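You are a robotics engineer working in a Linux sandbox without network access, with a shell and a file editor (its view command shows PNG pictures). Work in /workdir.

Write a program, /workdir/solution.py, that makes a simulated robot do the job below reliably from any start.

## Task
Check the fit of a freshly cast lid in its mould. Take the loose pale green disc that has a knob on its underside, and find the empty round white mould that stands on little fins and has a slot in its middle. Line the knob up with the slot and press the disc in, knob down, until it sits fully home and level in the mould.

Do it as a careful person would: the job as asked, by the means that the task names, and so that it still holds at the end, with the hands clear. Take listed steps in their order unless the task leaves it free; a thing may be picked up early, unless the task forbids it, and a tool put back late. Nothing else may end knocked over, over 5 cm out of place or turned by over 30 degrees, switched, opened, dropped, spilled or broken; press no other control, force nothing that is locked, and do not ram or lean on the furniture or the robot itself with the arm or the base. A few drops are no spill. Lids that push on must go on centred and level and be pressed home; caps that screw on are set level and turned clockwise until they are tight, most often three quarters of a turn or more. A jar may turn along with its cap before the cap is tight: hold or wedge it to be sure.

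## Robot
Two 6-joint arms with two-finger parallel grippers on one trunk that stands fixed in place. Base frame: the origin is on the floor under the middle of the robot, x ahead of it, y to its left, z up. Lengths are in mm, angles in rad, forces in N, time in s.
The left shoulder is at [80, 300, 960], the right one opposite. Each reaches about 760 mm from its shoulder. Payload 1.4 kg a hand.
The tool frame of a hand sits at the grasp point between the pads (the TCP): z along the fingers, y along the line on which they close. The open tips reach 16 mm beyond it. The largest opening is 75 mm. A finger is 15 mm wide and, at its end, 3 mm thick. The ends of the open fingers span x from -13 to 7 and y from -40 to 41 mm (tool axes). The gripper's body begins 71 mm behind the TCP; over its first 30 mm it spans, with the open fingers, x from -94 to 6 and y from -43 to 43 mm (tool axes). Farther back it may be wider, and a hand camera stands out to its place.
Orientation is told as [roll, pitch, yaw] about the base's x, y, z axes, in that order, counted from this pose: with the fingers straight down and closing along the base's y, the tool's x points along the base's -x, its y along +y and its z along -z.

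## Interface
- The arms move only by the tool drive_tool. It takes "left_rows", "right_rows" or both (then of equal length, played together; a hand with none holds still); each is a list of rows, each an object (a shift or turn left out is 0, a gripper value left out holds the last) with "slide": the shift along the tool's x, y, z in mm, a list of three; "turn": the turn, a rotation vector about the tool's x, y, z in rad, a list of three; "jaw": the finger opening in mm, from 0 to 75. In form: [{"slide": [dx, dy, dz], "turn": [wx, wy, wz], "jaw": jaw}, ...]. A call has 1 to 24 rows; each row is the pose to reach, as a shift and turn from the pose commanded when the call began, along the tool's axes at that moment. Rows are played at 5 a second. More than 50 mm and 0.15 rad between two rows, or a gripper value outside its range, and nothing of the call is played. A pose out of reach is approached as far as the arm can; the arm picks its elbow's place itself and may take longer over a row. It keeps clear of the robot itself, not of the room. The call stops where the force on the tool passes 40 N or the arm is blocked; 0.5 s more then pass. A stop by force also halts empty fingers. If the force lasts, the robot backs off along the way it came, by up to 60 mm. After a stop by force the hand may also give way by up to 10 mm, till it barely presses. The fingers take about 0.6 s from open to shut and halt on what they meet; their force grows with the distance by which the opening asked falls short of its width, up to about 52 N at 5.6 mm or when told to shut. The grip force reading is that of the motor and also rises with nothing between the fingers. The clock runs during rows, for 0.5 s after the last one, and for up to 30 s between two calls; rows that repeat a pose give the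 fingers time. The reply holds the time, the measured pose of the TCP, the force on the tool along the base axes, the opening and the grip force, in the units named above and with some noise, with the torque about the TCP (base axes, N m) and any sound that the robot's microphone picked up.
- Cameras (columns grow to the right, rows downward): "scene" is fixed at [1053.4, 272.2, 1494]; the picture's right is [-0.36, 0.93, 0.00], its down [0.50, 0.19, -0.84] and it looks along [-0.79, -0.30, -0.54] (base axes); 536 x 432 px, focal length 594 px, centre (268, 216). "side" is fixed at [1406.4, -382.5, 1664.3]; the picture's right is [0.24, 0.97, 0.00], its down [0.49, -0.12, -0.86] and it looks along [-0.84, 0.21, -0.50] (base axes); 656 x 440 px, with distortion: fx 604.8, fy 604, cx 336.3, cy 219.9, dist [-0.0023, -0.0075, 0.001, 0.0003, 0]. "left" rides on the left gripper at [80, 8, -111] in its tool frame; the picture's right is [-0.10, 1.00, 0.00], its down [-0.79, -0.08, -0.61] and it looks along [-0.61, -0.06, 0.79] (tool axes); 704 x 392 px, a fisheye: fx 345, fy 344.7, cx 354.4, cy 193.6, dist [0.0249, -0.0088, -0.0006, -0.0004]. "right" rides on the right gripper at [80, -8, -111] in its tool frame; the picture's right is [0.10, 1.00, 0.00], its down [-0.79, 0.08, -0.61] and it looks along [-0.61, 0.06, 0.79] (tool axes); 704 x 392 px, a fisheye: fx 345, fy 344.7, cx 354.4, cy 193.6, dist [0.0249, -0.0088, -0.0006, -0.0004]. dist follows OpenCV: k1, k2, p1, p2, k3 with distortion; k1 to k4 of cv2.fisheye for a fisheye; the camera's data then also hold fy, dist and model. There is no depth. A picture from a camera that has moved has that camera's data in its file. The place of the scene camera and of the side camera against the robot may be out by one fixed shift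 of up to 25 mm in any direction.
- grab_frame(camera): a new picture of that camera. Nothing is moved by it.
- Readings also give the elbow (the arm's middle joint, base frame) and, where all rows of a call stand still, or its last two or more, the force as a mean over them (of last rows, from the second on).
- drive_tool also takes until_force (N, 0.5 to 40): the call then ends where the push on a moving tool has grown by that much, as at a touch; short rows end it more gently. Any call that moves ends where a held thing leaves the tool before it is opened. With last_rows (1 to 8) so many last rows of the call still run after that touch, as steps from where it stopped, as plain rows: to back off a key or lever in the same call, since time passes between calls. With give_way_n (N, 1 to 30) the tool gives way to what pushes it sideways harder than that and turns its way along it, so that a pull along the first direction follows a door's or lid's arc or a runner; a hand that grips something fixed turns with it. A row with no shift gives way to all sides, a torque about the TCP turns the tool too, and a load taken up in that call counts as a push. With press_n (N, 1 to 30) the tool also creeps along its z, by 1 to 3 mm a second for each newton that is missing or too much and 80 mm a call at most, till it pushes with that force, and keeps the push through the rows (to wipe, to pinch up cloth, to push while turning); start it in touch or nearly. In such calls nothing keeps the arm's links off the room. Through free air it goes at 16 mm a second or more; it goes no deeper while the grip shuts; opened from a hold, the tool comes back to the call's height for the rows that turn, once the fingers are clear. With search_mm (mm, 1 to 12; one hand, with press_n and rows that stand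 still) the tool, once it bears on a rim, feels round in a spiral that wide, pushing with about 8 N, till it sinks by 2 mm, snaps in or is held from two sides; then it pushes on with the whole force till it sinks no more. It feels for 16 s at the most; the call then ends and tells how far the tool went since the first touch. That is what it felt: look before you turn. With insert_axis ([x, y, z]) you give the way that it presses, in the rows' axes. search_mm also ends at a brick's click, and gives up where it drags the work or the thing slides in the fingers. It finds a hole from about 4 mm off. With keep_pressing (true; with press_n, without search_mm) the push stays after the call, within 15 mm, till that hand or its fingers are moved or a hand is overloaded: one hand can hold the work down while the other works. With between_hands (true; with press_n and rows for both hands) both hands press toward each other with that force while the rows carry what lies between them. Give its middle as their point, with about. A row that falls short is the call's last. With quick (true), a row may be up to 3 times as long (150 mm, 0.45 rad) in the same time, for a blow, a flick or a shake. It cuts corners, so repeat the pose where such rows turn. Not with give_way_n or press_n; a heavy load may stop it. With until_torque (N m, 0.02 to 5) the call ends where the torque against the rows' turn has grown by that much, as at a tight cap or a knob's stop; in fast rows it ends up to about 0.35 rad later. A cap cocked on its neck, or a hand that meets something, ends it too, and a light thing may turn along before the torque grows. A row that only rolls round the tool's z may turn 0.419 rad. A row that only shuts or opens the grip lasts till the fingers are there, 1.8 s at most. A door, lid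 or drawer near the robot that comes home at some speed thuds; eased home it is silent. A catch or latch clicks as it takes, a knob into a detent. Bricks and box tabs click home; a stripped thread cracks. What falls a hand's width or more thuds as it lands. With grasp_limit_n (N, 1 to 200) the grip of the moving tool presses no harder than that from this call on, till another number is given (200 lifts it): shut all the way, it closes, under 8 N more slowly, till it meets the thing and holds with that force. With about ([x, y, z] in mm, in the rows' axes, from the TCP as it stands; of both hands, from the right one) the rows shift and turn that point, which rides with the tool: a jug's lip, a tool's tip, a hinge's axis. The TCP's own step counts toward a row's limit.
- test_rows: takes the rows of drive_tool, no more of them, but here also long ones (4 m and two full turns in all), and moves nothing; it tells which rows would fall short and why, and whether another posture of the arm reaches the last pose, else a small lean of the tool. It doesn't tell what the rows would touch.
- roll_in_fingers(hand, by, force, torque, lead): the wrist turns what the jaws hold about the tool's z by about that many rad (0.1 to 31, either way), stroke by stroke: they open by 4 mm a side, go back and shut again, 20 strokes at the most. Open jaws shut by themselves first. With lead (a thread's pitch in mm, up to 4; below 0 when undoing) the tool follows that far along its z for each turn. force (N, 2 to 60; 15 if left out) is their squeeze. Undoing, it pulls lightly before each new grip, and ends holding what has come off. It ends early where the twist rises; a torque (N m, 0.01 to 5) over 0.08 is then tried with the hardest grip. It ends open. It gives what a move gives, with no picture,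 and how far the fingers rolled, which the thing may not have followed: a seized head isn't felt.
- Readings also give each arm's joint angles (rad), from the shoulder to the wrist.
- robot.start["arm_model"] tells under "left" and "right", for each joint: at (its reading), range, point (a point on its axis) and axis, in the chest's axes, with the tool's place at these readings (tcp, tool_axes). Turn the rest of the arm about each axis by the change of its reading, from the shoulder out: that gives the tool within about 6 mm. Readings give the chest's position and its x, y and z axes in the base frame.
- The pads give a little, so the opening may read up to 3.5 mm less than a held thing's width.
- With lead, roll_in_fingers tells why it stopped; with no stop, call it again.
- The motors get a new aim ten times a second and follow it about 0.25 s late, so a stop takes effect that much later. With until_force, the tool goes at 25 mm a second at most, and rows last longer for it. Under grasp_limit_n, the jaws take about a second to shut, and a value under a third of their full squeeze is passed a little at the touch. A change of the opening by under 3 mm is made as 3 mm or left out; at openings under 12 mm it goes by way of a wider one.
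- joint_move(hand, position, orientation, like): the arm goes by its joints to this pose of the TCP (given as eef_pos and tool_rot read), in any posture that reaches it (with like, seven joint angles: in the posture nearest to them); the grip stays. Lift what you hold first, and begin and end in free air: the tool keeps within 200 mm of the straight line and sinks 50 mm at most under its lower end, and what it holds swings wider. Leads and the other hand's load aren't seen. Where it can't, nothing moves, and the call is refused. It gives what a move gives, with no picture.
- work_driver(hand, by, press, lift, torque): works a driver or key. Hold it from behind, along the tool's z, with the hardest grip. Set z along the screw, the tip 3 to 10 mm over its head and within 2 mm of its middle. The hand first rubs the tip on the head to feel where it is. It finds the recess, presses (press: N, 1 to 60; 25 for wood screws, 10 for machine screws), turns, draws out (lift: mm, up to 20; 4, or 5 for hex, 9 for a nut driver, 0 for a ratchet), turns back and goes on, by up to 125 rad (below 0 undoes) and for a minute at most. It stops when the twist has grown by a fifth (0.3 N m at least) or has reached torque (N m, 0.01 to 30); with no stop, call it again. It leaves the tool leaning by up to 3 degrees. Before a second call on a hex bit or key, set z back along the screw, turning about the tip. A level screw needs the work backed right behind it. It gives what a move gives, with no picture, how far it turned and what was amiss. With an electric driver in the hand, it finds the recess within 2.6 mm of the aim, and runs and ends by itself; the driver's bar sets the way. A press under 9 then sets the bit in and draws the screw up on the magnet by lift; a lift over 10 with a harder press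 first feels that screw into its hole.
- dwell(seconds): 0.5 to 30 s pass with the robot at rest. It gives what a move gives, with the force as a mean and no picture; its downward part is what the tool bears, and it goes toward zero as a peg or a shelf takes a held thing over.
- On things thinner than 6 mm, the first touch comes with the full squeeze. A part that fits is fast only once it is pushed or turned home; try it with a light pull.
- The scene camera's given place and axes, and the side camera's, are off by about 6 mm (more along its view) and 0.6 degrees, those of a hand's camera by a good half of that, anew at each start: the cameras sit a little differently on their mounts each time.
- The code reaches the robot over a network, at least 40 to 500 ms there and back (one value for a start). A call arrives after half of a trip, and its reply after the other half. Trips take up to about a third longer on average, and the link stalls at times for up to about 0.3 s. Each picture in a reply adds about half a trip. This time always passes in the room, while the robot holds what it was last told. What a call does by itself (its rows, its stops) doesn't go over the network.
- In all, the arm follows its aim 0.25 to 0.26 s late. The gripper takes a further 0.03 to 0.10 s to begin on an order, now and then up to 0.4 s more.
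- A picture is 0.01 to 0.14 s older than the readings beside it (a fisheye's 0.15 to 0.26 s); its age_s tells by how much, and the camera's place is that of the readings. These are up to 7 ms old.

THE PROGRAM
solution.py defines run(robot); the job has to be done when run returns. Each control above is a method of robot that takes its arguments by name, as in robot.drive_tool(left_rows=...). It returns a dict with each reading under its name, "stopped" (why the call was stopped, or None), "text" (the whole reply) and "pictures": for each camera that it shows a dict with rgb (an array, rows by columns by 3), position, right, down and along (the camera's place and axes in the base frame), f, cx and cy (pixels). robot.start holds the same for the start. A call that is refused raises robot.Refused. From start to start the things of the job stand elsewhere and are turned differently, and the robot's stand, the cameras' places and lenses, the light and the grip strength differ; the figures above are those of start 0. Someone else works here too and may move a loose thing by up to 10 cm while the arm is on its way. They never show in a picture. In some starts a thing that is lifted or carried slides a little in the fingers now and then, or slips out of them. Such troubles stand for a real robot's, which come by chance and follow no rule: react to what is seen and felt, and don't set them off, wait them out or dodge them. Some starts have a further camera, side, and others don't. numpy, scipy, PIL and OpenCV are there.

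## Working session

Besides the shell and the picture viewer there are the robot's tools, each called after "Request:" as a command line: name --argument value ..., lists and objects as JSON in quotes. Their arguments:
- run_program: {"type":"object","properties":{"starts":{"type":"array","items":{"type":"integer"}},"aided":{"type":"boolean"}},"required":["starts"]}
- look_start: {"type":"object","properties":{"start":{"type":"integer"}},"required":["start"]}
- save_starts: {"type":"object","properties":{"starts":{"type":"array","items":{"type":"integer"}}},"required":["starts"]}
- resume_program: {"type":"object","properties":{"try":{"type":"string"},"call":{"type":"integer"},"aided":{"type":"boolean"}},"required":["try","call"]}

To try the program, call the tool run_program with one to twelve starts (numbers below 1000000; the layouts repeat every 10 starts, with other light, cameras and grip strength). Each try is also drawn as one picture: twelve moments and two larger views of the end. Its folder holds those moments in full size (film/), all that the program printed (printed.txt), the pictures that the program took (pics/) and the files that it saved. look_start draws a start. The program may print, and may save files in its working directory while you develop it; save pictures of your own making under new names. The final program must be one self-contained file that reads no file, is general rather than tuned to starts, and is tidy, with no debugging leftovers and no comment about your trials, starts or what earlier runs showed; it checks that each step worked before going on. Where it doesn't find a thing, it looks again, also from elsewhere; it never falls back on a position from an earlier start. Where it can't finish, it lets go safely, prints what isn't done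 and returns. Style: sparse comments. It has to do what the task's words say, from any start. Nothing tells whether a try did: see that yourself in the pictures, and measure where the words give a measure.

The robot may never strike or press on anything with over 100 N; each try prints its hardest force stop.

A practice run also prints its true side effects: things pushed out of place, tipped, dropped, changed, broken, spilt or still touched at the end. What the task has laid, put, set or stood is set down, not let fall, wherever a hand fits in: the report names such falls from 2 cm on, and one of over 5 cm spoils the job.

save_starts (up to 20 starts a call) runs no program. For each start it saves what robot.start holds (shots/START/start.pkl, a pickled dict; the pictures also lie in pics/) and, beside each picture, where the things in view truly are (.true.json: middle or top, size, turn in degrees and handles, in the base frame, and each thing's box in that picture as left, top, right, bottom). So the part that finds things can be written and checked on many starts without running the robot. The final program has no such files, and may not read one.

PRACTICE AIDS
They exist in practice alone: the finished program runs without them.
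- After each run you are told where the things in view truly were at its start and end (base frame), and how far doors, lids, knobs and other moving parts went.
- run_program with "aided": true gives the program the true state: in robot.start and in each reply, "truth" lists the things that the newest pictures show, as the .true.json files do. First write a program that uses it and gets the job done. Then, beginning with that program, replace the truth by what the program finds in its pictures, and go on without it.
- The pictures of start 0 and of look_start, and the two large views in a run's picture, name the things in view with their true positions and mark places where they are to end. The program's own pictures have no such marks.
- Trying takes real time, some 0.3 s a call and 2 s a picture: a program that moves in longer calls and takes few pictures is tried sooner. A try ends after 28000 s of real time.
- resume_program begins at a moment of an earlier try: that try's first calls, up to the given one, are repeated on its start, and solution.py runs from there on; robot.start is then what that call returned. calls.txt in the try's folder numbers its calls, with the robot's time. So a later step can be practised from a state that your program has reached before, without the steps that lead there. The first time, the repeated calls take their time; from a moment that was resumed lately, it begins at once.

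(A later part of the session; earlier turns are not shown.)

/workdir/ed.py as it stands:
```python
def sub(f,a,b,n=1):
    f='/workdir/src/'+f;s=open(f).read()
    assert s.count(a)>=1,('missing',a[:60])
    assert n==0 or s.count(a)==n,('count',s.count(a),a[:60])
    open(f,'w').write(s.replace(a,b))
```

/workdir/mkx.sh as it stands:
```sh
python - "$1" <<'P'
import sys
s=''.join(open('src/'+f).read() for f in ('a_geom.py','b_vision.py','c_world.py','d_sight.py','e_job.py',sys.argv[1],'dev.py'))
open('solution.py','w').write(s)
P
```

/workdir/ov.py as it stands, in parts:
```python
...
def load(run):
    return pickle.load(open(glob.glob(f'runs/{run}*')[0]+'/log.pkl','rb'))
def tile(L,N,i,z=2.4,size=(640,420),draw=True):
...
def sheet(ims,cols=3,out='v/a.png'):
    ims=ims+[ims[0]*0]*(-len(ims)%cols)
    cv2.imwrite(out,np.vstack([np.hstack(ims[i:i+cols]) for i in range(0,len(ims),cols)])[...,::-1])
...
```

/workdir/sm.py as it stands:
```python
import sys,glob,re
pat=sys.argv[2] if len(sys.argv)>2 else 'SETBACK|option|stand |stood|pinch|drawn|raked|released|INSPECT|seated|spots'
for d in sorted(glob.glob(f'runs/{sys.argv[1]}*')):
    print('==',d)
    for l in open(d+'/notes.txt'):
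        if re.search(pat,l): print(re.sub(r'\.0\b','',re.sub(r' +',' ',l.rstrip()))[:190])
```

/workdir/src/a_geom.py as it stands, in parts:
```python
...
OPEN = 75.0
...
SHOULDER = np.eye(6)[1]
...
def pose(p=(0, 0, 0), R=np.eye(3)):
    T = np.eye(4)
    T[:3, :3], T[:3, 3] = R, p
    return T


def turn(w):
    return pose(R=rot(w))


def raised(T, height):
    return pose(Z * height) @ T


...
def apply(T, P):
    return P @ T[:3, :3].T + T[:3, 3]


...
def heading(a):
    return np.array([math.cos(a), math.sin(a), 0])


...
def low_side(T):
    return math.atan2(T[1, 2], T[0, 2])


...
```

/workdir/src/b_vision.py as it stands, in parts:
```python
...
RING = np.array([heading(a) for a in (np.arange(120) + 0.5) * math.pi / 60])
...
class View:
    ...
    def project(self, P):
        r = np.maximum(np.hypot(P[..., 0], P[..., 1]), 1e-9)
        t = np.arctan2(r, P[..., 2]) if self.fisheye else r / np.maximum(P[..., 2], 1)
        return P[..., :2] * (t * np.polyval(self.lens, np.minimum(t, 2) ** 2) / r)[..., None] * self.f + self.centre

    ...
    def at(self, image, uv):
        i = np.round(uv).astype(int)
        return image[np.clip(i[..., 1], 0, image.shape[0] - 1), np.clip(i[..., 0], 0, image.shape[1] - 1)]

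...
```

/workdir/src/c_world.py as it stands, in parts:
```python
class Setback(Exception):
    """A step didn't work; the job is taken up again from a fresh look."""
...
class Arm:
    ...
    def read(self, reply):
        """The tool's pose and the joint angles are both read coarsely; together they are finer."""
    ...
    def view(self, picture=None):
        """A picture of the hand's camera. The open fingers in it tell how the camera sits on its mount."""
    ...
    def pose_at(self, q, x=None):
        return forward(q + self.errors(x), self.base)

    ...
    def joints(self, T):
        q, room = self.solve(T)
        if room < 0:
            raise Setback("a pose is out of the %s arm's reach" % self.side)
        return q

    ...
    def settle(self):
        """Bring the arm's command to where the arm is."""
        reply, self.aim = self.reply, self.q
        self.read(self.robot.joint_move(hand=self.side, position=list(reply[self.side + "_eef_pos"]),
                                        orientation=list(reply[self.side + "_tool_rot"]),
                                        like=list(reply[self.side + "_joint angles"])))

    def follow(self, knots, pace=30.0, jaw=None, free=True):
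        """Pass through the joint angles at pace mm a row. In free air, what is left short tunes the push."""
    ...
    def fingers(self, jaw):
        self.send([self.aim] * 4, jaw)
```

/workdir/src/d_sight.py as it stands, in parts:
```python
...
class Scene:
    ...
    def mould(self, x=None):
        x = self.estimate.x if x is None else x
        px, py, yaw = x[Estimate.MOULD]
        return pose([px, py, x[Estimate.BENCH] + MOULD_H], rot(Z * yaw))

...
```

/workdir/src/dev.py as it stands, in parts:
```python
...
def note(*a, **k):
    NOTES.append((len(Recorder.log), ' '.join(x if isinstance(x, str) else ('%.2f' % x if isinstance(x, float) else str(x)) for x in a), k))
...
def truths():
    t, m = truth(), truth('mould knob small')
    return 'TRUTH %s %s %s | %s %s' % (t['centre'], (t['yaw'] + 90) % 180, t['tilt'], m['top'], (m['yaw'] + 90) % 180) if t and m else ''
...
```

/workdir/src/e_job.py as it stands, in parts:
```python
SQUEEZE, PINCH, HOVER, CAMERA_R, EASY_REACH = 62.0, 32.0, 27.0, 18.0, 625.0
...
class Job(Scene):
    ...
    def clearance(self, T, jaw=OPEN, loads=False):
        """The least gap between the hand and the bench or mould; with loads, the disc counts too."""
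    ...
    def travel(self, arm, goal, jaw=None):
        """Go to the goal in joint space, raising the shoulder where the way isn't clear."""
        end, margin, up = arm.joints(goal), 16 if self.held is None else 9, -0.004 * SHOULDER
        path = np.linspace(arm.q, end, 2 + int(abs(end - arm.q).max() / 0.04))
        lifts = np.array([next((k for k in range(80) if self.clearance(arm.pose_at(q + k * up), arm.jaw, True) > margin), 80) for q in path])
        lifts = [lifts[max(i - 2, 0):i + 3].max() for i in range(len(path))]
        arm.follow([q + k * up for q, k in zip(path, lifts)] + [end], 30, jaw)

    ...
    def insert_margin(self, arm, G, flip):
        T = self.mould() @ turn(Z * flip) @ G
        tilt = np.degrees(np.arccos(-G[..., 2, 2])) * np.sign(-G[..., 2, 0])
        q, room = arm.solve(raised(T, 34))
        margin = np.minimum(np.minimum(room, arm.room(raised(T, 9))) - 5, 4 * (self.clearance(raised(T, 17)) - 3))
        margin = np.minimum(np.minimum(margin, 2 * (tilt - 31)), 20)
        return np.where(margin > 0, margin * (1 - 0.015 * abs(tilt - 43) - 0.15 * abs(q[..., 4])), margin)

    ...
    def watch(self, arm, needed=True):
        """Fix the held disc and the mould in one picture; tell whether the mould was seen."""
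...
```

```bash
cd /workdir && python - <<'E'
from ed import sub
f='c_world.py'
sub(f,'''        reply, self.aim = self.reply, self.q
        self.read(self.robot.joint_move(hand=self.side, position=list(reply[self.side + "_eef_pos"]),
                                        orientation=list(reply[self.side + "_tool_rot"]),
                                        like=list(reply[self.side + "_joint angles"])))
''','''        reply, self.aim = self.reply, self.q
        if "now the measured one" not in reply["text"]:
            self.read(self.robot.joint_move(hand=self.side, position=list(reply[self.side + "_eef_pos"]),
                                            orientation=list(reply[self.side + "_tool_rot"]),
                                            like=list(reply[self.side + "_joint angles"])))
''')
f='e_job.py'
sub(f,'''        """Go to the goal in joint space, raising the shoulder where the way isn't clear."""
        end, margin, up = arm.joints(goal), 16 if self.held is None else 9, -0.004 * SHOULDER
        path = np.linspace(arm.q, end, 2 + int(abs(end - arm.q).max() / 0.04))
        lifts = np.array([next((k for k in range(80) if self.clearance(arm.pose_at(q + k * up), arm.jaw, True) > margin), 80) for q in path])
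        lifts = [lifts[max(i - 2, 0):i + 3].max() for i in range(len(path))]
''','''        """Go to the goal in joint space, raising the shoulder where the way isn't clear. A load is carried low."""
        end, up = arm.joints(goal), -0.004 * SHOULDER
        path = np.linspace(arm.q, end, 2 + int(abs(end - arm.q).max() / 0.04))

        def lift(q):
            for k in range(0 if self.held is None else -20, 80):
                if self.clearance(arm.pose_at(q + k * up), arm.jaw, True) > (16 if self.held is None or k < 0 else 9):
                    break
            return k

        lifts = [lift(q) for q in path]
        lifts = [max(lifts[max(i - 2, 0):i + 3]) for i in range(len(path))]
''')
E
cat > src/x5.py <<'E'
_insert = Job.insert
def insert(self, arm):
    if getattr(self, 'dropped', False): return _insert(self, arm)
    self.dropped = True
    rng = np.random.default_rng(int(np.asarray(self.robot.start['pictures']['scene']['rgb']).sum()))
    flip = max((0, math.pi), key=lambda a: self.insert_margin(arm, inv(self.held), a))
    T = raised(self.mould() @ turn(Z * flip), 35) @ inv(self.held)
    r = rng.choice([4, 10, 20, 32, 45, 60, 75])
    a = low_side(T) + math.pi + rng.uniform(-1.2, 1.2)
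    self.travel(arm, pose(heading(a) * r) @ T)
    self.watch(arm)
    arm.fingers(OPEN); arm.fingers(OPEN); arm.fingers(SQUEEZE); arm.view()
    note('X dropped', r, truths())
    raise Setback('staged drop')
Job.insert = insert
E
sh mkx.sh x5.py
```

```text
(no output)
```

Request:
run_program --starts '[28,24,10,38,48,34,30,58]' --aided true

```text
start 28: the program ran to its end; ended at 191 s after 94 calls; force stops 0; side effects: none; picture: runs/015_start28/film.png
truly, at the start (base frame, mm): knobbed disc casting middle [481.0, -140.0, 913.0], turned 106.0 degrees; mould knob small top [444.0, 51.0, 930.0], turned 73.0 degrees; small finned lid mould middle [444.0, 51.0, 917.0], turned 73.0 degrees; mould drawer middle [553.0, 240.0, 775.0], slid to 0.0 (shut 0.0, open 360.0); ink pad middle [649.0, 355.0, 907.0], turned -90.0 degrees; thank-you card middle [655.0, 225.0, 900.0], turned -96.0 degrees; ink pad lid middle [722.0, 355.0, 903.0], turned to 180.0 degrees (shut 0.0, open 180.0); finishing drawer middle [553.0, -340.0, 775.0], slid to 0.0 (shut 0.0, open 360.0); gift box lid middle [675.0, 510.0, 910.0], turned -87.0 degrees; vibrator switch middle [625.0, -620.0, 929.0], turned to -0.0 degrees (shut 0.0, open 50.0)
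truly, at the end (base frame, mm): knobbed disc casting middle [444.0, 51.0, 922.0], turned 74.0 degrees; mould knob small top [444.0, 51.0, 930.0], turned 73.0 degrees; small finned lid mould middle [444.0, 51.0, 917.0], turned 73.0 degrees; mould drawer middle [553.0, 240.0, 775.0], slid to 0.0 (shut 0.0, open 360.0); ink pad middle [649.0, 355.0, 907.0], turned -90.0 degrees; finishing drawer middle [553.0, -340.0, 775.0], slid to 0.0 (shut 0.0, open 360.0); thank-you card middle [655.0, 225.0, 900.0], turned -96.0 degrees
truly, parts that move: mould drawer slides from 0 (shut) to 360 (open) mm: 0 at the start, 0 to 0 on the way, 0 at the end; ink pad lid turns from 0 (shut) to 180 (open) degrees: 180 at the start, 180 to 180 on the way, 180 at the end; finishing drawer slides from 0 (shut) to 360 (open) mm: 0 at the start, 0 to 0 on the way, 0 at the end; vibrator switch turns from 0 (shut) to 50 (open) degrees: -0 at the start, -0 to -0 on the way, -0 at the end; small candle wick turns from -85 (shut) to 68 (open) degrees: 0 at the start, 0 to 0 on the way, 0 at the end; large candle wick turns from -85 (shut) to 68 (open) degrees: 0 at the start, 0 to 0 on the way, 0 at the end; fourth pin of the small stand slides from -10 (shut) to 15 (open) mm: 0 at the start, 0 to 0 on the way, 0 at the end
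Setback: staged drop
The disc sits home and level in the mould.

start 24: the program ran to its end; ended at 218 s after 100 calls; force stops 0; side effects: none; picture: runs/015_start24/film.png
truly, at the start (base frame, mm): knobbed disc casting middle [544.0, -61.0, 913.0], turned -62.0 degrees; mould knob small top [593.0, 141.0, 930.0], turned -90.0 degrees; small finned lid mould middle [593.0, 141.0, 917.0], turned -90.0 degrees; mould drawer middle [553.0, 290.0, 775.0], slid to 0.0 (shut 0.0, open 360.0); thank-you card middle [655.0, 275.0, 900.0], turned -96.0 degrees; ink pad middle [649.0, 405.0, 907.0], turned -90.0 degrees; vibrator switch middle [625.0, -570.0, 929.0], turned to -0.0 degrees (shut 0.0, open 50.0); vibration dial middle [627.0, -622.0, 934.0], turned to 0.0 degrees (shut 0.0, open 120.0); finishing drawer middle [553.0, -290.0, 775.0], slid to 0.0 (shut 0.0, open 360.0); ink pad lid middle [722.0, 405.0, 903.0], turned to 180.0 degrees (shut 0.0, open 180.0)
truly, at the end (base frame, mm): knobbed disc casting middle [592.0, 141.0, 922.0], turned 90.0 degrees; mould knob small top [593.0, 141.0, 930.0], turned -90.0 degrees; finishing drawer middle [553.0, -290.0, 775.0], slid to 0.0 (shut 0.0, open 360.0); small finned lid mould middle [593.0, 141.0, 917.0], turned -90.0 degrees; mould drawer middle [553.0, 290.0, 775.0], slid to 0.0 (shut 0.0, open 360.0); thank-you card middle [655.0, 275.0, 900.0], turned -96.0 degrees; ink pad middle [649.0, 405.0, 907.0], turned -90.0 degrees
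truly, parts that move: mould drawer slides from 0 (shut) to 360 (open) mm: 0 at the start, 0 to 0 on the way, 0 at the end; vibrator switch turns from 0 (shut) to 50 (open) degrees: -0 at the start, -0 to -0 on the way, -0 at the end; vibration dial turns from 0 (shut) to 120 (open) degrees: 0 at the start, 0 to 0 on the way, 0 at the end; finishing drawer slides from 0 (shut) to 360 (open) mm: 0 at the start, 0 to 0 on the way, 0 at the end; ink pad lid turns from 0 (shut) to 180 (open) degrees: 180 at the start, 180 to 180 on the way, 180 at the end; small candle wick turns from -85 (shut) to 68 (open) degrees: 0 at the start, 0 to 0 on the way, 0 at the end; first pin of the small stand slides from -10 (shut) to 15 (open) mm: 0 at the start, 0 to 0 on the way, 0 at the end; large candle wick turns from -85 (shut) to 68 (open) degrees: 0 at the start, 0 to 0 on the way, 0 at the end
Setback: staged drop
The disc sits home and level in the mould.

start 10: the program ran to its end; ended at 340 s after 179 calls; force stops 0; side effects: none; picture: runs/015_start10/film.png
truly, at the start (base frame, mm): knobbed disc casting middle [475.0, -160.0, 913.0], turned 179.0 degrees; mould knob small top [546.0, 5.0, 930.0], turned 124.0 degrees; ink pad middle [649.0, 305.0, 907.0], turned -90.0 degrees; mould drawer middle [553.0, 190.0, 775.0], slid to 0.0 (shut 0.0, open 360.0); thank-you card middle [655.0, 175.0, 900.0], turned -96.0 degrees; small finned lid mould middle [546.0, 5.0, 917.0], turned 124.0 degrees; gift box lid middle [675.0, 460.0, 910.0], turned -87.0 degrees; finishing drawer middle [553.0, -390.0, 775.0], slid to 0.0 (shut 0.0, open 360.0); ink pad lid middle [722.0, 305.0, 903.0], turned to 180.0 degrees (shut 0.0, open 180.0)
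truly, at the end (base frame, mm): knobbed disc casting middle [545.0, 5.0, 922.0], turned 126.0 degrees; mould knob small top [546.0, 5.0, 930.0], turned 124.0 degrees; finishing drawer middle [553.0, -390.0, 775.0], slid to 0.0 (shut 0.0, open 360.0); mould drawer middle [553.0, 190.0, 775.0], slid to 0.0 (shut 0.0, open 360.0); ink pad middle [649.0, 305.0, 907.0], turned -90.0 degrees; small finned lid mould middle [546.0, 5.0, 917.0], turned 124.0 degrees; thank-you card middle [655.0, 175.0, 900.0], turned -96.0 degrees
truly, parts that move: mould drawer slides from 0 (shut) to 360 (open) mm: 0 at the start, 0 to 0 on the way, 0 at the end; finishing drawer slides from 0 (shut) to 360 (open) mm: 0 at the start, 0 to 0 on the way, 0 at the end; ink pad lid turns from 0 (shut) to 180 (open) degrees: 180 at the start, 180 to 180 on the way, 180 at the end; large candle wick turns from -85 (shut) to 68 (open) degrees: 0 at the start, 0 to 0 on the way, 0 at the end; first pin of the small stand slides from -10 (shut) to 15 (open) mm: 0 at the start, 0 to 0 on the way, 0 at the end; small candle wick turns from -85 (shut) to 68 (open) degrees: 0 at the start, 0 to 0 on the way, 0 at the end; fourth pin of the small stand slides from -10 (shut) to 15 (open) mm: 0 at the start, 0 to 0 on the way, 0 at the end; small stand spiral plate turns from -25 (shut) to 40 (open) degrees: 0 at the start, 0 to 0 on the way, 0 at the end
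Setback: staged drop
The disc sits home and level in the mould.

start 38: the program ran to its end; ended at 130 s after 56 calls; force stops 0; side effects: none; picture: runs/015_start38/film.png
truly, at the start (base frame, mm): knobbed disc casting middle [481.0, -140.0, 913.0], turned 106.0 degrees; mould knob small top [444.0, 51.0, 930.0], turned 73.0 degrees; small finned lid mould middle [444.0, 51.0, 917.0], turned 73.0 degrees; mould drawer middle [553.0, 240.0, 775.0], slid to 0.0 (shut 0.0, open 360.0); ink pad middle [649.0, 355.0, 907.0], turned -90.0 degrees; thank-you card middle [655.0, 225.0, 900.0], turned -96.0 degrees; ink pad lid middle [722.0, 355.0, 903.0], turned to 180.0 degrees (shut 0.0, open 180.0); finishing drawer middle [553.0, -340.0, 775.0], slid to 0.0 (shut 0.0, open 360.0); gift box lid middle [675.0, 510.0, 910.0], turned -87.0 degrees; vibrator switch middle [625.0, -620.0, 929.0], turned to -0.0 degrees (shut 0.0, open 50.0)
truly, at the end (base frame, mm): knobbed disc casting middle [435.0, 23.0, 942.0], turned 70.0 degrees; mould knob small top [443.0, 47.0, 930.0], turned 73.0 degrees; small finned lid mould middle [443.0, 47.0, 917.0], turned 73.0 degrees; mould drawer middle [553.0, 240.0, 775.0], slid to 0.0 (shut 0.0, open 360.0); ink pad middle [649.0, 355.0, 907.0], turned -90.0 degrees; finishing drawer middle [553.0, -340.0, 775.0], slid to 0.0 (shut 0.0, open 360.0); thank-you card middle [655.0, 225.0, 900.0], turned -96.0 degrees
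truly, parts that move: mould drawer slides from 0 (shut) to 360 (open) mm: 0 at the start, 0 to 0 on the way, 0 at the end; ink pad lid turns from 0 (shut) to 180 (open) degrees: 180 at the start, 180 to 180 on the way, 180 at the end; finishing drawer slides from 0 (shut) to 360 (open) mm: 0 at the start, 0 to 0 on the way, 0 at the end; vibrator switch turns from 0 (shut) to 50 (open) degrees: -0 at the start, -0 to -0 on the way, -0 at the end
Setback: staged drop
The disc sits home and level in the mould.

start 48: the program ran to its end; ended at 160 s after 69 calls; force stops 0; side effects: none; picture: runs/015_start48/film.png
truly, at the start (base frame, mm): knobbed disc casting middle [481.0, -140.0, 913.0], turned 106.0 degrees; mould knob small top [444.0, 51.0, 930.0], turned 73.0 degrees; small finned lid mould middle [444.0, 51.0, 917.0], turned 73.0 degrees; mould drawer middle [553.0, 240.0, 775.0], slid to 0.0 (shut 0.0, open 360.0); ink pad middle [649.0, 355.0, 907.0], turned -90.0 degrees; thank-you card middle [655.0, 225.0, 900.0], turned -96.0 degrees; ink pad lid middle [722.0, 355.0, 903.0], turned to 180.0 degrees (shut 0.0, open 180.0); finishing drawer middle [553.0, -340.0, 775.0], slid to 0.0 (shut 0.0, open 360.0); gift box lid middle [675.0, 510.0, 910.0], turned -87.0 degrees; vibrator switch middle [625.0, -620.0, 929.0], turned to -0.0 degrees (shut 0.0, open 50.0)
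truly, at the end (base frame, mm): knobbed disc casting middle [412.0, 59.0, 947.0], turned 75.0 degrees; mould knob small top [442.0, 51.0, 930.0], turned 73.0 degrees; small finned lid mould middle [442.0, 51.0, 917.0], turned 73.0 degrees; mould drawer middle [553.0, 240.0, 775.0], slid to 0.0 (shut 0.0, open 360.0); finishing drawer middle [553.0, -340.0, 775.0], slid to 0.0 (shut 0.0, open 360.0); ink pad middle [649.0, 355.0, 907.0], turned -90.0 degrees; thank-you card middle [655.0, 225.0, 900.0], turned -96.0 degrees
truly, parts that move: mould drawer slides from 0 (shut) to 360 (open) mm: 0 at the start, 0 to 0 on the way, 0 at the end; ink pad lid turns from 0 (shut) to 180 (open) degrees: 180 at the start, 180 to 180 on the way, 180 at the end; finishing drawer slides from 0 (shut) to 360 (open) mm: 0 at the start, 0 to 0 on the way, 0 at the end; vibrator switch turns from 0 (shut) to 50 (open) degrees: -0 at the start, -0 to -0 on the way, -0 at the end; small candle wick turns from -85 (shut) to 68 (open) degrees: 0 at the start, 0 to 0 on the way, 0 at the end; fourth pin of the small stand slides from -10 (shut) to 15 (open) mm: 0 at the start, 0 to 0 on the way, 0 at the end
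Setback: staged drop
The disc sits home and level in the mould.

start 34: the program ran to its end; ended at 150 s after 64 calls; force stops 0; side effects: none; picture: runs/015_start34/film.png
truly, at the start (base frame, mm): knobbed disc casting middle [544.0, -61.0, 913.0], turned -62.0 degrees; mould knob small top [593.0, 141.0, 930.0], turned -90.0 degrees; small finned lid mould middle [593.0, 141.0, 917.0], turned -90.0 degrees; mould drawer middle [553.0, 290.0, 775.0], slid to 0.0 (shut 0.0, open 360.0); thank-you card middle [655.0, 275.0, 900.0], turned -96.0 degrees; ink pad middle [649.0, 405.0, 907.0], turned -90.0 degrees; vibrator switch middle [625.0, -570.0, 929.0], turned to -0.0 degrees (shut 0.0, open 50.0); vibration dial middle [627.0, -622.0, 934.0], turned to 0.0 degrees (shut 0.0, open 120.0); finishing drawer middle [553.0, -290.0, 775.0], slid to 0.0 (shut 0.0, open 360.0); ink pad lid middle [722.0, 405.0, 903.0], turned to 180.0 degrees (shut 0.0, open 180.0)
truly, at the end (base frame, mm): knobbed disc casting middle [579.0, 162.0, 943.0], turned -99.0 degrees; mould knob small top [593.0, 142.0, 930.0], turned -90.0 degrees; small finned lid mould middle [593.0, 142.0, 917.0], turned -90.0 degrees; finishing drawer middle [553.0, -290.0, 775.0], slid to 0.0 (shut 0.0, open 360.0); mould drawer middle [553.0, 290.0, 775.0], slid to 0.0 (shut 0.0, open 360.0); thank-you card middle [655.0, 275.0, 900.0], turned -96.0 degrees; ink pad middle [649.0, 405.0, 907.0], turned -90.0 degrees
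truly, parts that move: mould drawer slides from 0 (shut) to 360 (open) mm: 0 at the start, 0 to 0 on the way, 0 at the end; vibrator switch turns from 0 (shut) to 50 (open) degrees: -0 at the start, -0 to -0 on the way, -0 at the end; vibration dial turns from 0 (shut) to 120 (open) degrees: 0 at the start, 0 to 0 on the way, 0 at the end; finishing drawer slides from 0 (shut) to 360 (open) mm: 0 at the start, 0 to 0 on the way, 0 at the end; ink pad lid turns from 0 (shut) to 180 (open) degrees: 180 at the start, 180 to 180 on the way, 180 at the end; small candle wick turns from -85 (shut) to 68 (open) degrees: 0 at the start, 0 to 0 on the way, 0 at the end; fourth pin of the small stand slides from -10 (shut) to 15 (open) mm: 0 at the start, 0 to 0 on the way, 0 at the end
Setback: staged drop
The disc sits home and level in the mould.

start 30: the program ran to its end; ended at 250 s after 107 calls; force stops 0; side effects: none; picture: runs/015_start30/film.png
truly, at the start (base frame, mm): knobbed disc casting middle [475.0, -160.0, 913.0], turned 179.0 degrees; mould knob small top [546.0, 5.0, 930.0], turned 124.0 degrees; ink pad middle [649.0, 305.0, 907.0], turned -90.0 degrees; mould drawer middle [553.0, 190.0, 775.0], slid to 0.0 (shut 0.0, open 360.0); thank-you card middle [655.0, 175.0, 900.0], turned -96.0 degrees; small finned lid mould middle [546.0, 5.0, 917.0], turned 124.0 degrees; gift box lid middle [675.0, 460.0, 910.0], turned -87.0 degrees; finishing drawer middle [553.0, -390.0, 775.0], slid to 0.0 (shut 0.0, open 360.0); ink pad lid middle [722.0, 305.0, 903.0], turned to 180.0 degrees (shut 0.0, open 180.0)
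truly, at the end (base frame, mm): knobbed disc casting middle [521.0, 15.0, 944.0], turned 118.0 degrees; mould knob small top [544.0, 6.0, 930.0], turned 124.0 degrees; mould drawer middle [553.0, 190.0, 775.0], slid to 0.0 (shut 0.0, open 360.0); finishing drawer middle [553.0, -390.0, 775.0], slid to 0.0 (shut 0.0, open 360.0); ink pad middle [649.0, 305.0, 907.0], turned -90.0 degrees; small finned lid mould middle [544.0, 6.0, 917.0], turned 124.0 degrees; thank-you card middle [655.0, 175.0, 900.0], turned -96.0 degrees
truly, parts that move: mould drawer slides from 0 (shut) to 360 (open) mm: 0 at the start, 0 to 0 on the way, 0 at the end; finishing drawer slides from 0 (shut) to 360 (open) mm: 0 at the start, 0 to 0 on the way, 0 at the end; ink pad lid turns from 0 (shut) to 180 (open) degrees: 180 at the start, 180 to 180 on the way, 180 at the end; large candle wick turns from -85 (shut) to 68 (open) degrees: 0 at the start, 0 to 0 on the way, 0 at the end; first pin of the small stand slides from -10 (shut) to 15 (open) mm: 0 at the start, 0 to 0 on the way, 0 at the end; small candle wick turns from -85 (shut) to 68 (open) degrees: 0 at the start, 0 to 0 on the way, 0 at the end; fourth pin of the small stand slides from -10 (shut) to 15 (open) mm: 0 at the start, 0 to 0 on the way, 0 at the end; small stand spiral plate turns from -25 (shut) to 40 (open) degrees: 0 at the start, 0 to 0 on the way, 0 at the end
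Setback: staged drop
The disc sits home and level in the mould.

start 58: the program ran to its end; ended at 283 s after 130 calls; force stops 0; side effects: none; picture: runs/015_start58/film.png
truly, at the start (base frame, mm): knobbed disc casting middle [481.0, -140.0, 913.0], turned 106.0 degrees; mould knob small top [444.0, 51.0, 930.0], turned 73.0 degrees; small finned lid mould middle [444.0, 51.0, 917.0], turned 73.0 degrees; mould drawer middle [553.0, 240.0, 775.0], slid to 0.0 (shut 0.0, open 360.0); ink pad middle [649.0, 355.0, 907.0], turned -90.0 degrees; thank-you card middle [655.0, 225.0, 900.0], turned -96.0 degrees; ink pad lid middle [722.0, 355.0, 903.0], turned to 180.0 degrees (shut 0.0, open 180.0); finishing drawer middle [553.0, -340.0, 775.0], slid to 0.0 (shut 0.0, open 360.0); gift box lid middle [675.0, 510.0, 910.0], turned -87.0 degrees; vibrator switch middle [625.0, -620.0, 929.0], turned to -0.0 degrees (shut 0.0, open 50.0)
truly, at the end (base frame, mm): knobbed disc casting middle [444.0, 51.0, 922.0], turned 73.0 degrees; mould knob small top [444.0, 51.0, 930.0], turned 73.0 degrees; small finned lid mould middle [444.0, 51.0, 917.0], turned 73.0 degrees; mould drawer middle [553.0, 240.0, 775.0], slid to 0.0 (shut 0.0, open 360.0); finishing drawer middle [553.0, -340.0, 775.0], slid to 0.0 (shut 0.0, open 360.0); ink pad middle [649.0, 355.0, 907.0], turned -90.0 degrees; thank-you card middle [655.0, 225.0, 900.0], turned -96.0 degrees
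truly, parts that move: mould drawer slides from 0 (shut) to 360 (open) mm: 0 at the start, 0 to 0 on the way, 0 at the end; ink pad lid turns from 0 (shut) to 180 (open) degrees: 180 at the start, 180 to 180 on the way, 180 at the end; finishing drawer slides from 0 (shut) to 360 (open) mm: 0 at the start, 0 to 0 on the way, 0 at the end; vibrator switch turns from 0 (shut) to 50 (open) degrees: -0 at the start, -0 to -0 on the way, -0 at the end; small candle wick turns from -85 (shut) to 68 (open) degrees: 0 at the start, 0 to 0 on the way, 0 at the end; large candle wick turns from -85 (shut) to 68 (open) degrees: 0 at the start, 0 to 0 on the way, 0 at the end
Setback: staged drop
The disc sits home and level in the mould.
```

```bash
cd /workdir; python sm.py 015 ' X '; python ev.py 015 | cut -c1-600
```

```text
== runs/015_start10
41 X dropped 45 TRUTH [490, -17, 914] 173 37 | [546, 5, 930] 34
== runs/015_start24
86 X dropped 4 TRUTH [591, 141, 924] 0 4 | [593, 141, 930] 0
== runs/015_start28
41 X dropped 45 TRUTH [440, -11, 913] 172 36 | [444, 51, 930] 163
== runs/015_start30
45 X dropped 32 TRUTH [523, 13, 943] 28 34 | [546, 5, 930] 34
== runs/015_start34
50 X dropped 10 TRUTH [587, 153, 943] 1 0 | [593, 141, 930] 0
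== runs/015_start38
41 X dropped 10 TRUTH [443, 41, 943] 163 0 | [444, 51, 930] 163
== runs/015_start48
41 X dropped 32 TRUTH [420, 57, 943] 165 35 | [444, 51, 930] 163
== runs/015_start58
41 X dropped 60 TRUTH [433, -12, 913] 159 35 | [444, 51, 930] 163
015_start10 180 rel 33 slid 2 side 41:SB[staged drop] 78:stoo(913,0) 81:MOVED71/t34 168:rele(922,0) 174:rubb
015_start24 101 rel 0 slid 0 side 16:MOVED62/t34 55:stoo(913,0) 86:SB[staged drop] 95:rubb
015_start28 95 rel 8 slid 0 side 41:SB[staged drop] 82:rele(922,0) 89:rubb
015_start30 108 rel 0 slid 0 side 45:SB[staged drop] 92:rubb 100:rubb
015_start34 65 rel 0 slid 0 side 50:SB[staged drop] 55:MOVED6/t28 57:MOVED13/t35 59:rubb
015_start38 57 rel 0 slid 0 side 41:SB[staged drop] 49:MOVED8/t34 51:rubb
015_start48 70 rel 0 slid 0 side 41:SB[staged drop] 64:rubb
015_start58 131 rel 6 slid 3 side 41:SB[staged drop] 78:stoo(913,0) 83:MOVED86/t34 119:rele(922,0) 125:rubb
```

```bash
cd /workdir && python sm.py 015_start3 'seated|patch|option|raked' | cut -c1-110 | tail -32; python - <<'E'
from ov import *
ims=[]
for run in ('015_start38','015_start34','015_start30','015_start48'):
    L,N=load(run)
    I=[n[0] for n in N if n[1].startswith('seated')]
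    ims+=[tile(L,N,I[0],2.0,(420,300)),tile(L,N,I[-1],2.0,(420,300))]
sheet(ims,4)
E
```

```text
14 patch [568.13 -52. 925.05] score 0.30 tilt 32.09 z 897.11 ring 0.03 False
14 patch [ 800.44 -455.69 925.05] score 0.24 tilt 32.96 z 950.83 ring 0.02 False
14 patch [ 655.81 -415.7 925.05] score 0.28 tilt 33.64 z 911.66 ring 0.02 True
14 patch [ 814.13 -479.04 925.05] score 0.18 tilt 34.27 z 934.86 ring 0.01 False
14 patch [ 799.09 -512.01 925.05] score 0.23 tilt 32.05 z 968.03 ring 0.01 False
14 patch [ 679.36 -494.21 925.05] score 0.40 tilt 33.68 z 924.05 ring 0.10 False
14 patch [ 659.24 -486.4 925.05] score 0.40 tilt 33.25 z 929.33 ring 0.08 False
16 patch [563.34 -34.34 925.05] score 0.57 tilt 6.55 z 944.60 ring 0.06 True
25 option left 52.90 here 15.00 direct 13.90 stand 24.50 [325. 46.]
25 option right 36.50 here 15.00 direct -101.45 stand 24.50 [ 0. 42.]
29 patch [530.7 -64.41 923.88] score 0.67 tilt 0.56 z 927.43 ring 0.16 True
29 patch [668.25 5.95 923.88] score 0.76 tilt 0.32 z 933.76 ring 0.32 False
34 option left 55.89 here 15.00 direct 13.89 stand 24.50 [325. 46.]
34 option right 33.50 here 15.00 direct -102.84 stand 24.50 [ 0. 42.]
55 seated 0.51 0.63 [-0.07 -0.24 -0.22] 0.89 -5.68
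57 seated 0.74 0.67 [-0.04 -0.12 0.18] 0.32 -65.21
63 seated 0.72 0.66 [0.01 0.03 0.13] 0.15 -57.48
== runs/015_start38
12 patch [736.1 -30.73 922.05] score 0.43 tilt 33.64 z 921.13 ring 0.55 False
12 patch [ 779.1 -138.79 922.05] score 0.42 tilt 33.92 z 917.33 ring 0.53 True
12 patch [ 505.39 -117.93 922.05] score 0.49 tilt 33.63 z 916.04 ring 0.06 True
12 patch [ 662.96 -448.68 922.05] score 0.25 tilt 34.59 z 914.82 ring 0.04 True
12 patch [ 478.61 -140.92 922.05] score 0.60 tilt 0.38 z 925.77 ring 0.35 True
12 patch [ 669.14 -459.33 922.05] score 0.12 tilt 34.59 z 930.87 ring 0.05 True
12 patch [727.49 -47.26 922.05] score 0.49 tilt 33.54 z 912.38 ring 0.37 False
12 patch [ 749.12 -143.38 922.05] score 0.18 tilt 1.06 z 920.84 ring 0.16 True
14 patch [ 470.82 -137.33 922.21] score 0.71 tilt 0.26 z 924.22 ring 0.18 True
24 option left 52.81 here 15.00 direct 13.81 stand 24.50 [325. 46.]
24 option right 56.83 here 15.00 direct 14.83 stand 24.50 [60. 42.]
46 seated 0.52 0.66 [-0. 0. -0.01] 0.75 -36.92
49 seated 0.44 0.66 [-0.12 0.06 1.15] 1.60 -141.36
55 seated 0.69 0.66 [ 0.08 -0.05 0.02] 0.42 17.18
```

View /workdir/v/a.png

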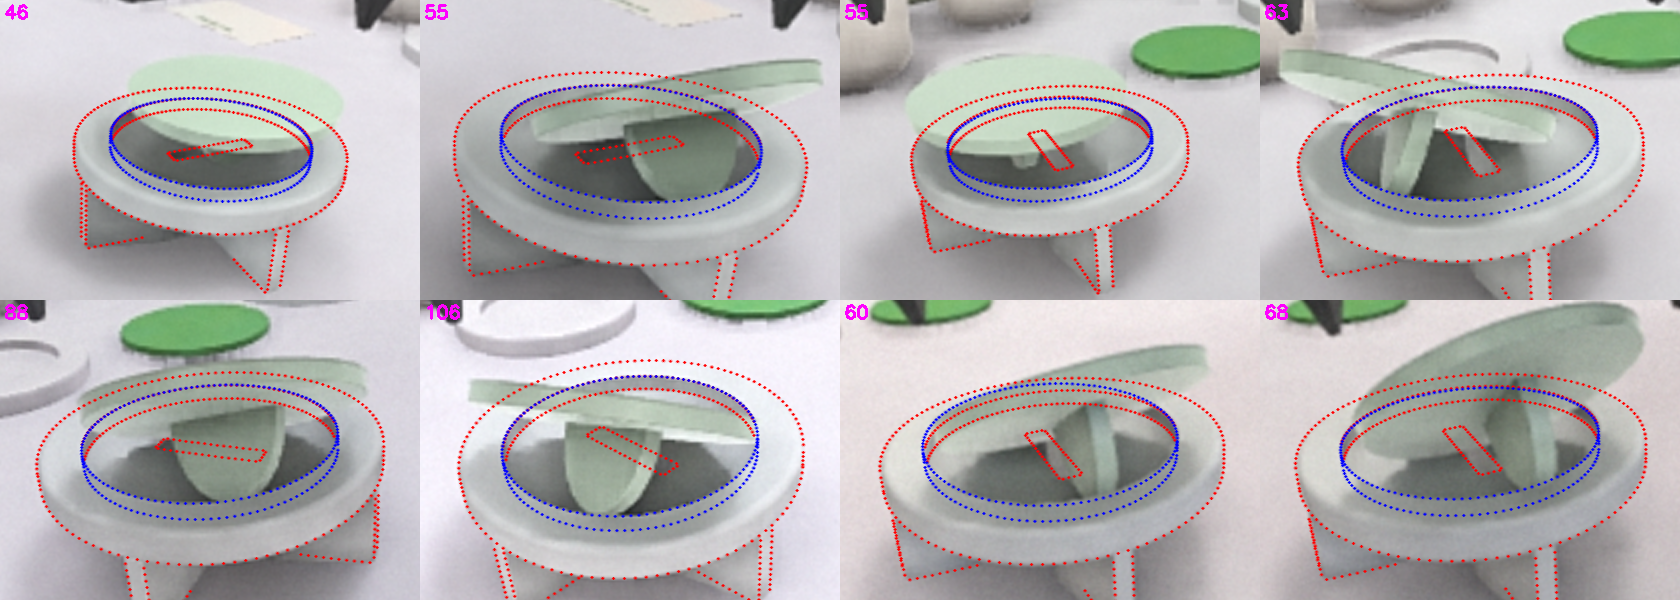

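```bash
cd /workdir && cat > t26.py <<'E'
from ov import *
import os
P=np.vstack([RING[::3]*r for r in (6,13,20,26,31)])
for d in sorted(glob.glob('runs/01[1-5]*')):
    L,N=pickle.load(open(d+'/log.pkl','rb'));o=[]
    for n in N:
        if n[1].startswith('seated'):
            r=L[n[0]-1][2];v=View(list(r['pictures'].values())[0]);t=[t for t in r['truth'] if t['name'].startswith('knobbed')]
            uv=v.project(apply(n[2]['T'],P));l=v.at(v.light,uv);g=v.at(v.green,uv)
            o.append('%s:%.2f/%.2f'%(int(t[0]['centre'][2])%100 if t else '?',np.percentile(l,8)/np.percentile(l,92),np.percentile(g,8)/np.percentile(g,92)))
    print(d[5:].replace('start',''),' '.join(o[:5]))
E
python t26.py; awk '$1>45 && $1<88' runs/015_start30/notes.txt | grep -v -e moved -e mould_model -e spin -e False| sed 's/  */ /g;s/\.0\b//g' | cut -c1-100 | head -24
```

```text
011_3 22:0.97/0.96 22:0.97/0.95
011_5 
011_6 22:0.96/0.91 22:0.84/0.92 22:0.91/0.93 22:0.85/0.93 22:0.95/0.92
011_9 22:0.96/0.95 22:0.96/0.94
012_9 
013_13 22:0.95/0.94 22:0.85/0.95 22:0.94/0.95 22:0.97/0.95
013_19 22:0.97/0.86 22:0.91/0.73 22:0.97/0.87 22:0.97/0.63 22:0.97/0.64
013_5 22:0.95/0.97 22:0.86/0.97 22:0.95/0.96
013_9 22:0.94/0.95 22:0.86/0.94 22:0.94/0.95 22:0.95/0.85
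014_1 22:0.93/0.97 22:0.80/0.95 22:0.89/0.97
014_10 22:0.82/0.95 22:0.82/0.96 22:0.82/0.96
014_20 24:0.84/0.96 24:0.82/0.96 22:0.82/0.96
014_21 22:0.88/0.96 22:0.80/0.94 22:0.88/0.96
014_22 22:0.96/0.95 22:0.78/0.92 22:0.96/0.95
014_24 22:0.95/0.91 22:0.84/0.89 22:0.95/0.91
014_26 22:0.96/0.94 22:0.85/0.96 22:0.95/0.94
014_27 22:0.89/0.96 22:0.80/0.93 22:0.89/0.96
014_28 22:0.88/0.81 22:0.82/0.39 22:0.88/0.81
014_8 22:0.82/0.97 22:0.76/0.97 22:0.82/0.96
015_10 22:0.96/0.93 22:0.84/0.87 22:0.95/0.92
015_24 24:0.97/0.93 24:0.84/0.89 22:0.94/0.89
015_28 22:0.94/0.95 22:0.88/0.94 22:0.94/0.96
015_30 43:0.53/0.28 43:0.49/0.25 43:0.54/0.27 43:0.52/0.31 44:0.58/0.37
015_34 43:0.41/0.33 43:0.54/0.37 43:0.38/0.30
015_38 43:0.41/0.39 43:0.51/0.41 42:0.44/0.33
015_48 43:0.54/0.39 43:0.62/0.32 47:0.58/0.34
015_58 22:0.87/0.95 22:0.76/0.94 22:0.87/0.94
52 patch [562.3 -9.46 928.42] score 0.58 tilt 1.98 z 943.34 ring 0.00 True
52 plate_model score 0.63 seen 0.92 px 19.45 odd 0.01 [ 0.11 -0.06 -0.08 -0.08 0.02 0.01]
54 plate_model score 0.40 seen 0.86 px 14.68 odd 6.71 [ 0.63 9.26 -5.01 0.98 2.26 -1.42]
56 patch [561.89 -8.9 928.41] score 0.56 tilt 1.05 z 943.24 ring 0.49 True
56 plate_model score 0.56 seen 1.00 px 22.29 odd 0.01 [ 0.14 -0.09 -0.12 -0. -0.06 0.02]
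58 plate_model score 0.34 seen 0.94 px 14.31 odd 45.90 [-8.44 6.98 -1.38 -1.65 5.33 2.86]
60 patch [560.5 -10.3 928.39] score 0.68 tilt 1.62 z 941.65 ring 0.00 True
60 plate_model score 0.74 seen 0.75 px 21.67 odd 0.01 [-0.21 0.09 0.16 0.08 -0.01 0. ]
62 plate_model score 0.45 seen 0.66 px 7.80 odd 29.78 [ 1.27 2.38 -3.44 0.42 0.73 0.02]
65 plate_model score 0.53 seen 0.66 px 1.88 odd 67.44 [ 3. -3.31 -3.63 -0.05 1.12 -0.09]
71 patch [540.12 -56.8 932.18] score 0.40 tilt 33.21 z 964.27 ring 0.02 True
71 plate_model score 0.50 seen 0.99 px 31.72 odd 48.08 [ -1.49 -30.91 3.06 1.61 -0.01 0.06]
75 patch [543.78 34.21 932.18] score 0.53 tilt 33.93 z 964.86 ring 0.25 True
75 patch [ 751.82 -208.9 932.18] score 0.44 tilt 33.93 z 928.12 ring 0.12 True
75 patch [ 639.28 -511.41 932.18] score 0.24 tilt 34.37 z 936.92 ring 0.04 True
75 patch [522.55 -13.07 932.18] score 0.57 tilt 33.85 z 968.09 ring 0.26 True
78 patch [552.01 6.67 931.17] score 0.58 tilt 0.69 z 941.04 ring 0.00 True
78 plate_model score 0.83 seen 0.66 px 19.95 odd 0.06 [ 0.41 -0.23 -0.33 0.02 -0.12 -0.02]
80 plate_model score 0.32 seen 0.37 px 1.95 odd 8.00 [ 0.25 -1.45 -0.44 -1.09 -0.98 0.2 ]
82 patch [555.02 4.19 931.67] score 0.84 tilt 0.54 z 941.90 ring 0.00 True
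82 plate_model score 0.84 seen 0.66 px 20.24 odd 0.01 [ 0.21 -0.14 -0.17 -0.04 -0.04 0. ]
84 plate_model score 0.41 seen 0.65 px 7.22 odd 3.83 [ 2.25 -1.96 -0.94 0.4 -0.64 -0.09]
86 plate_model score 0.43 seen 0.66 px 2.15 odd 7.20 [ 0.76 -2.36 -0.81 -0.01 -0.24 -0.09]
```

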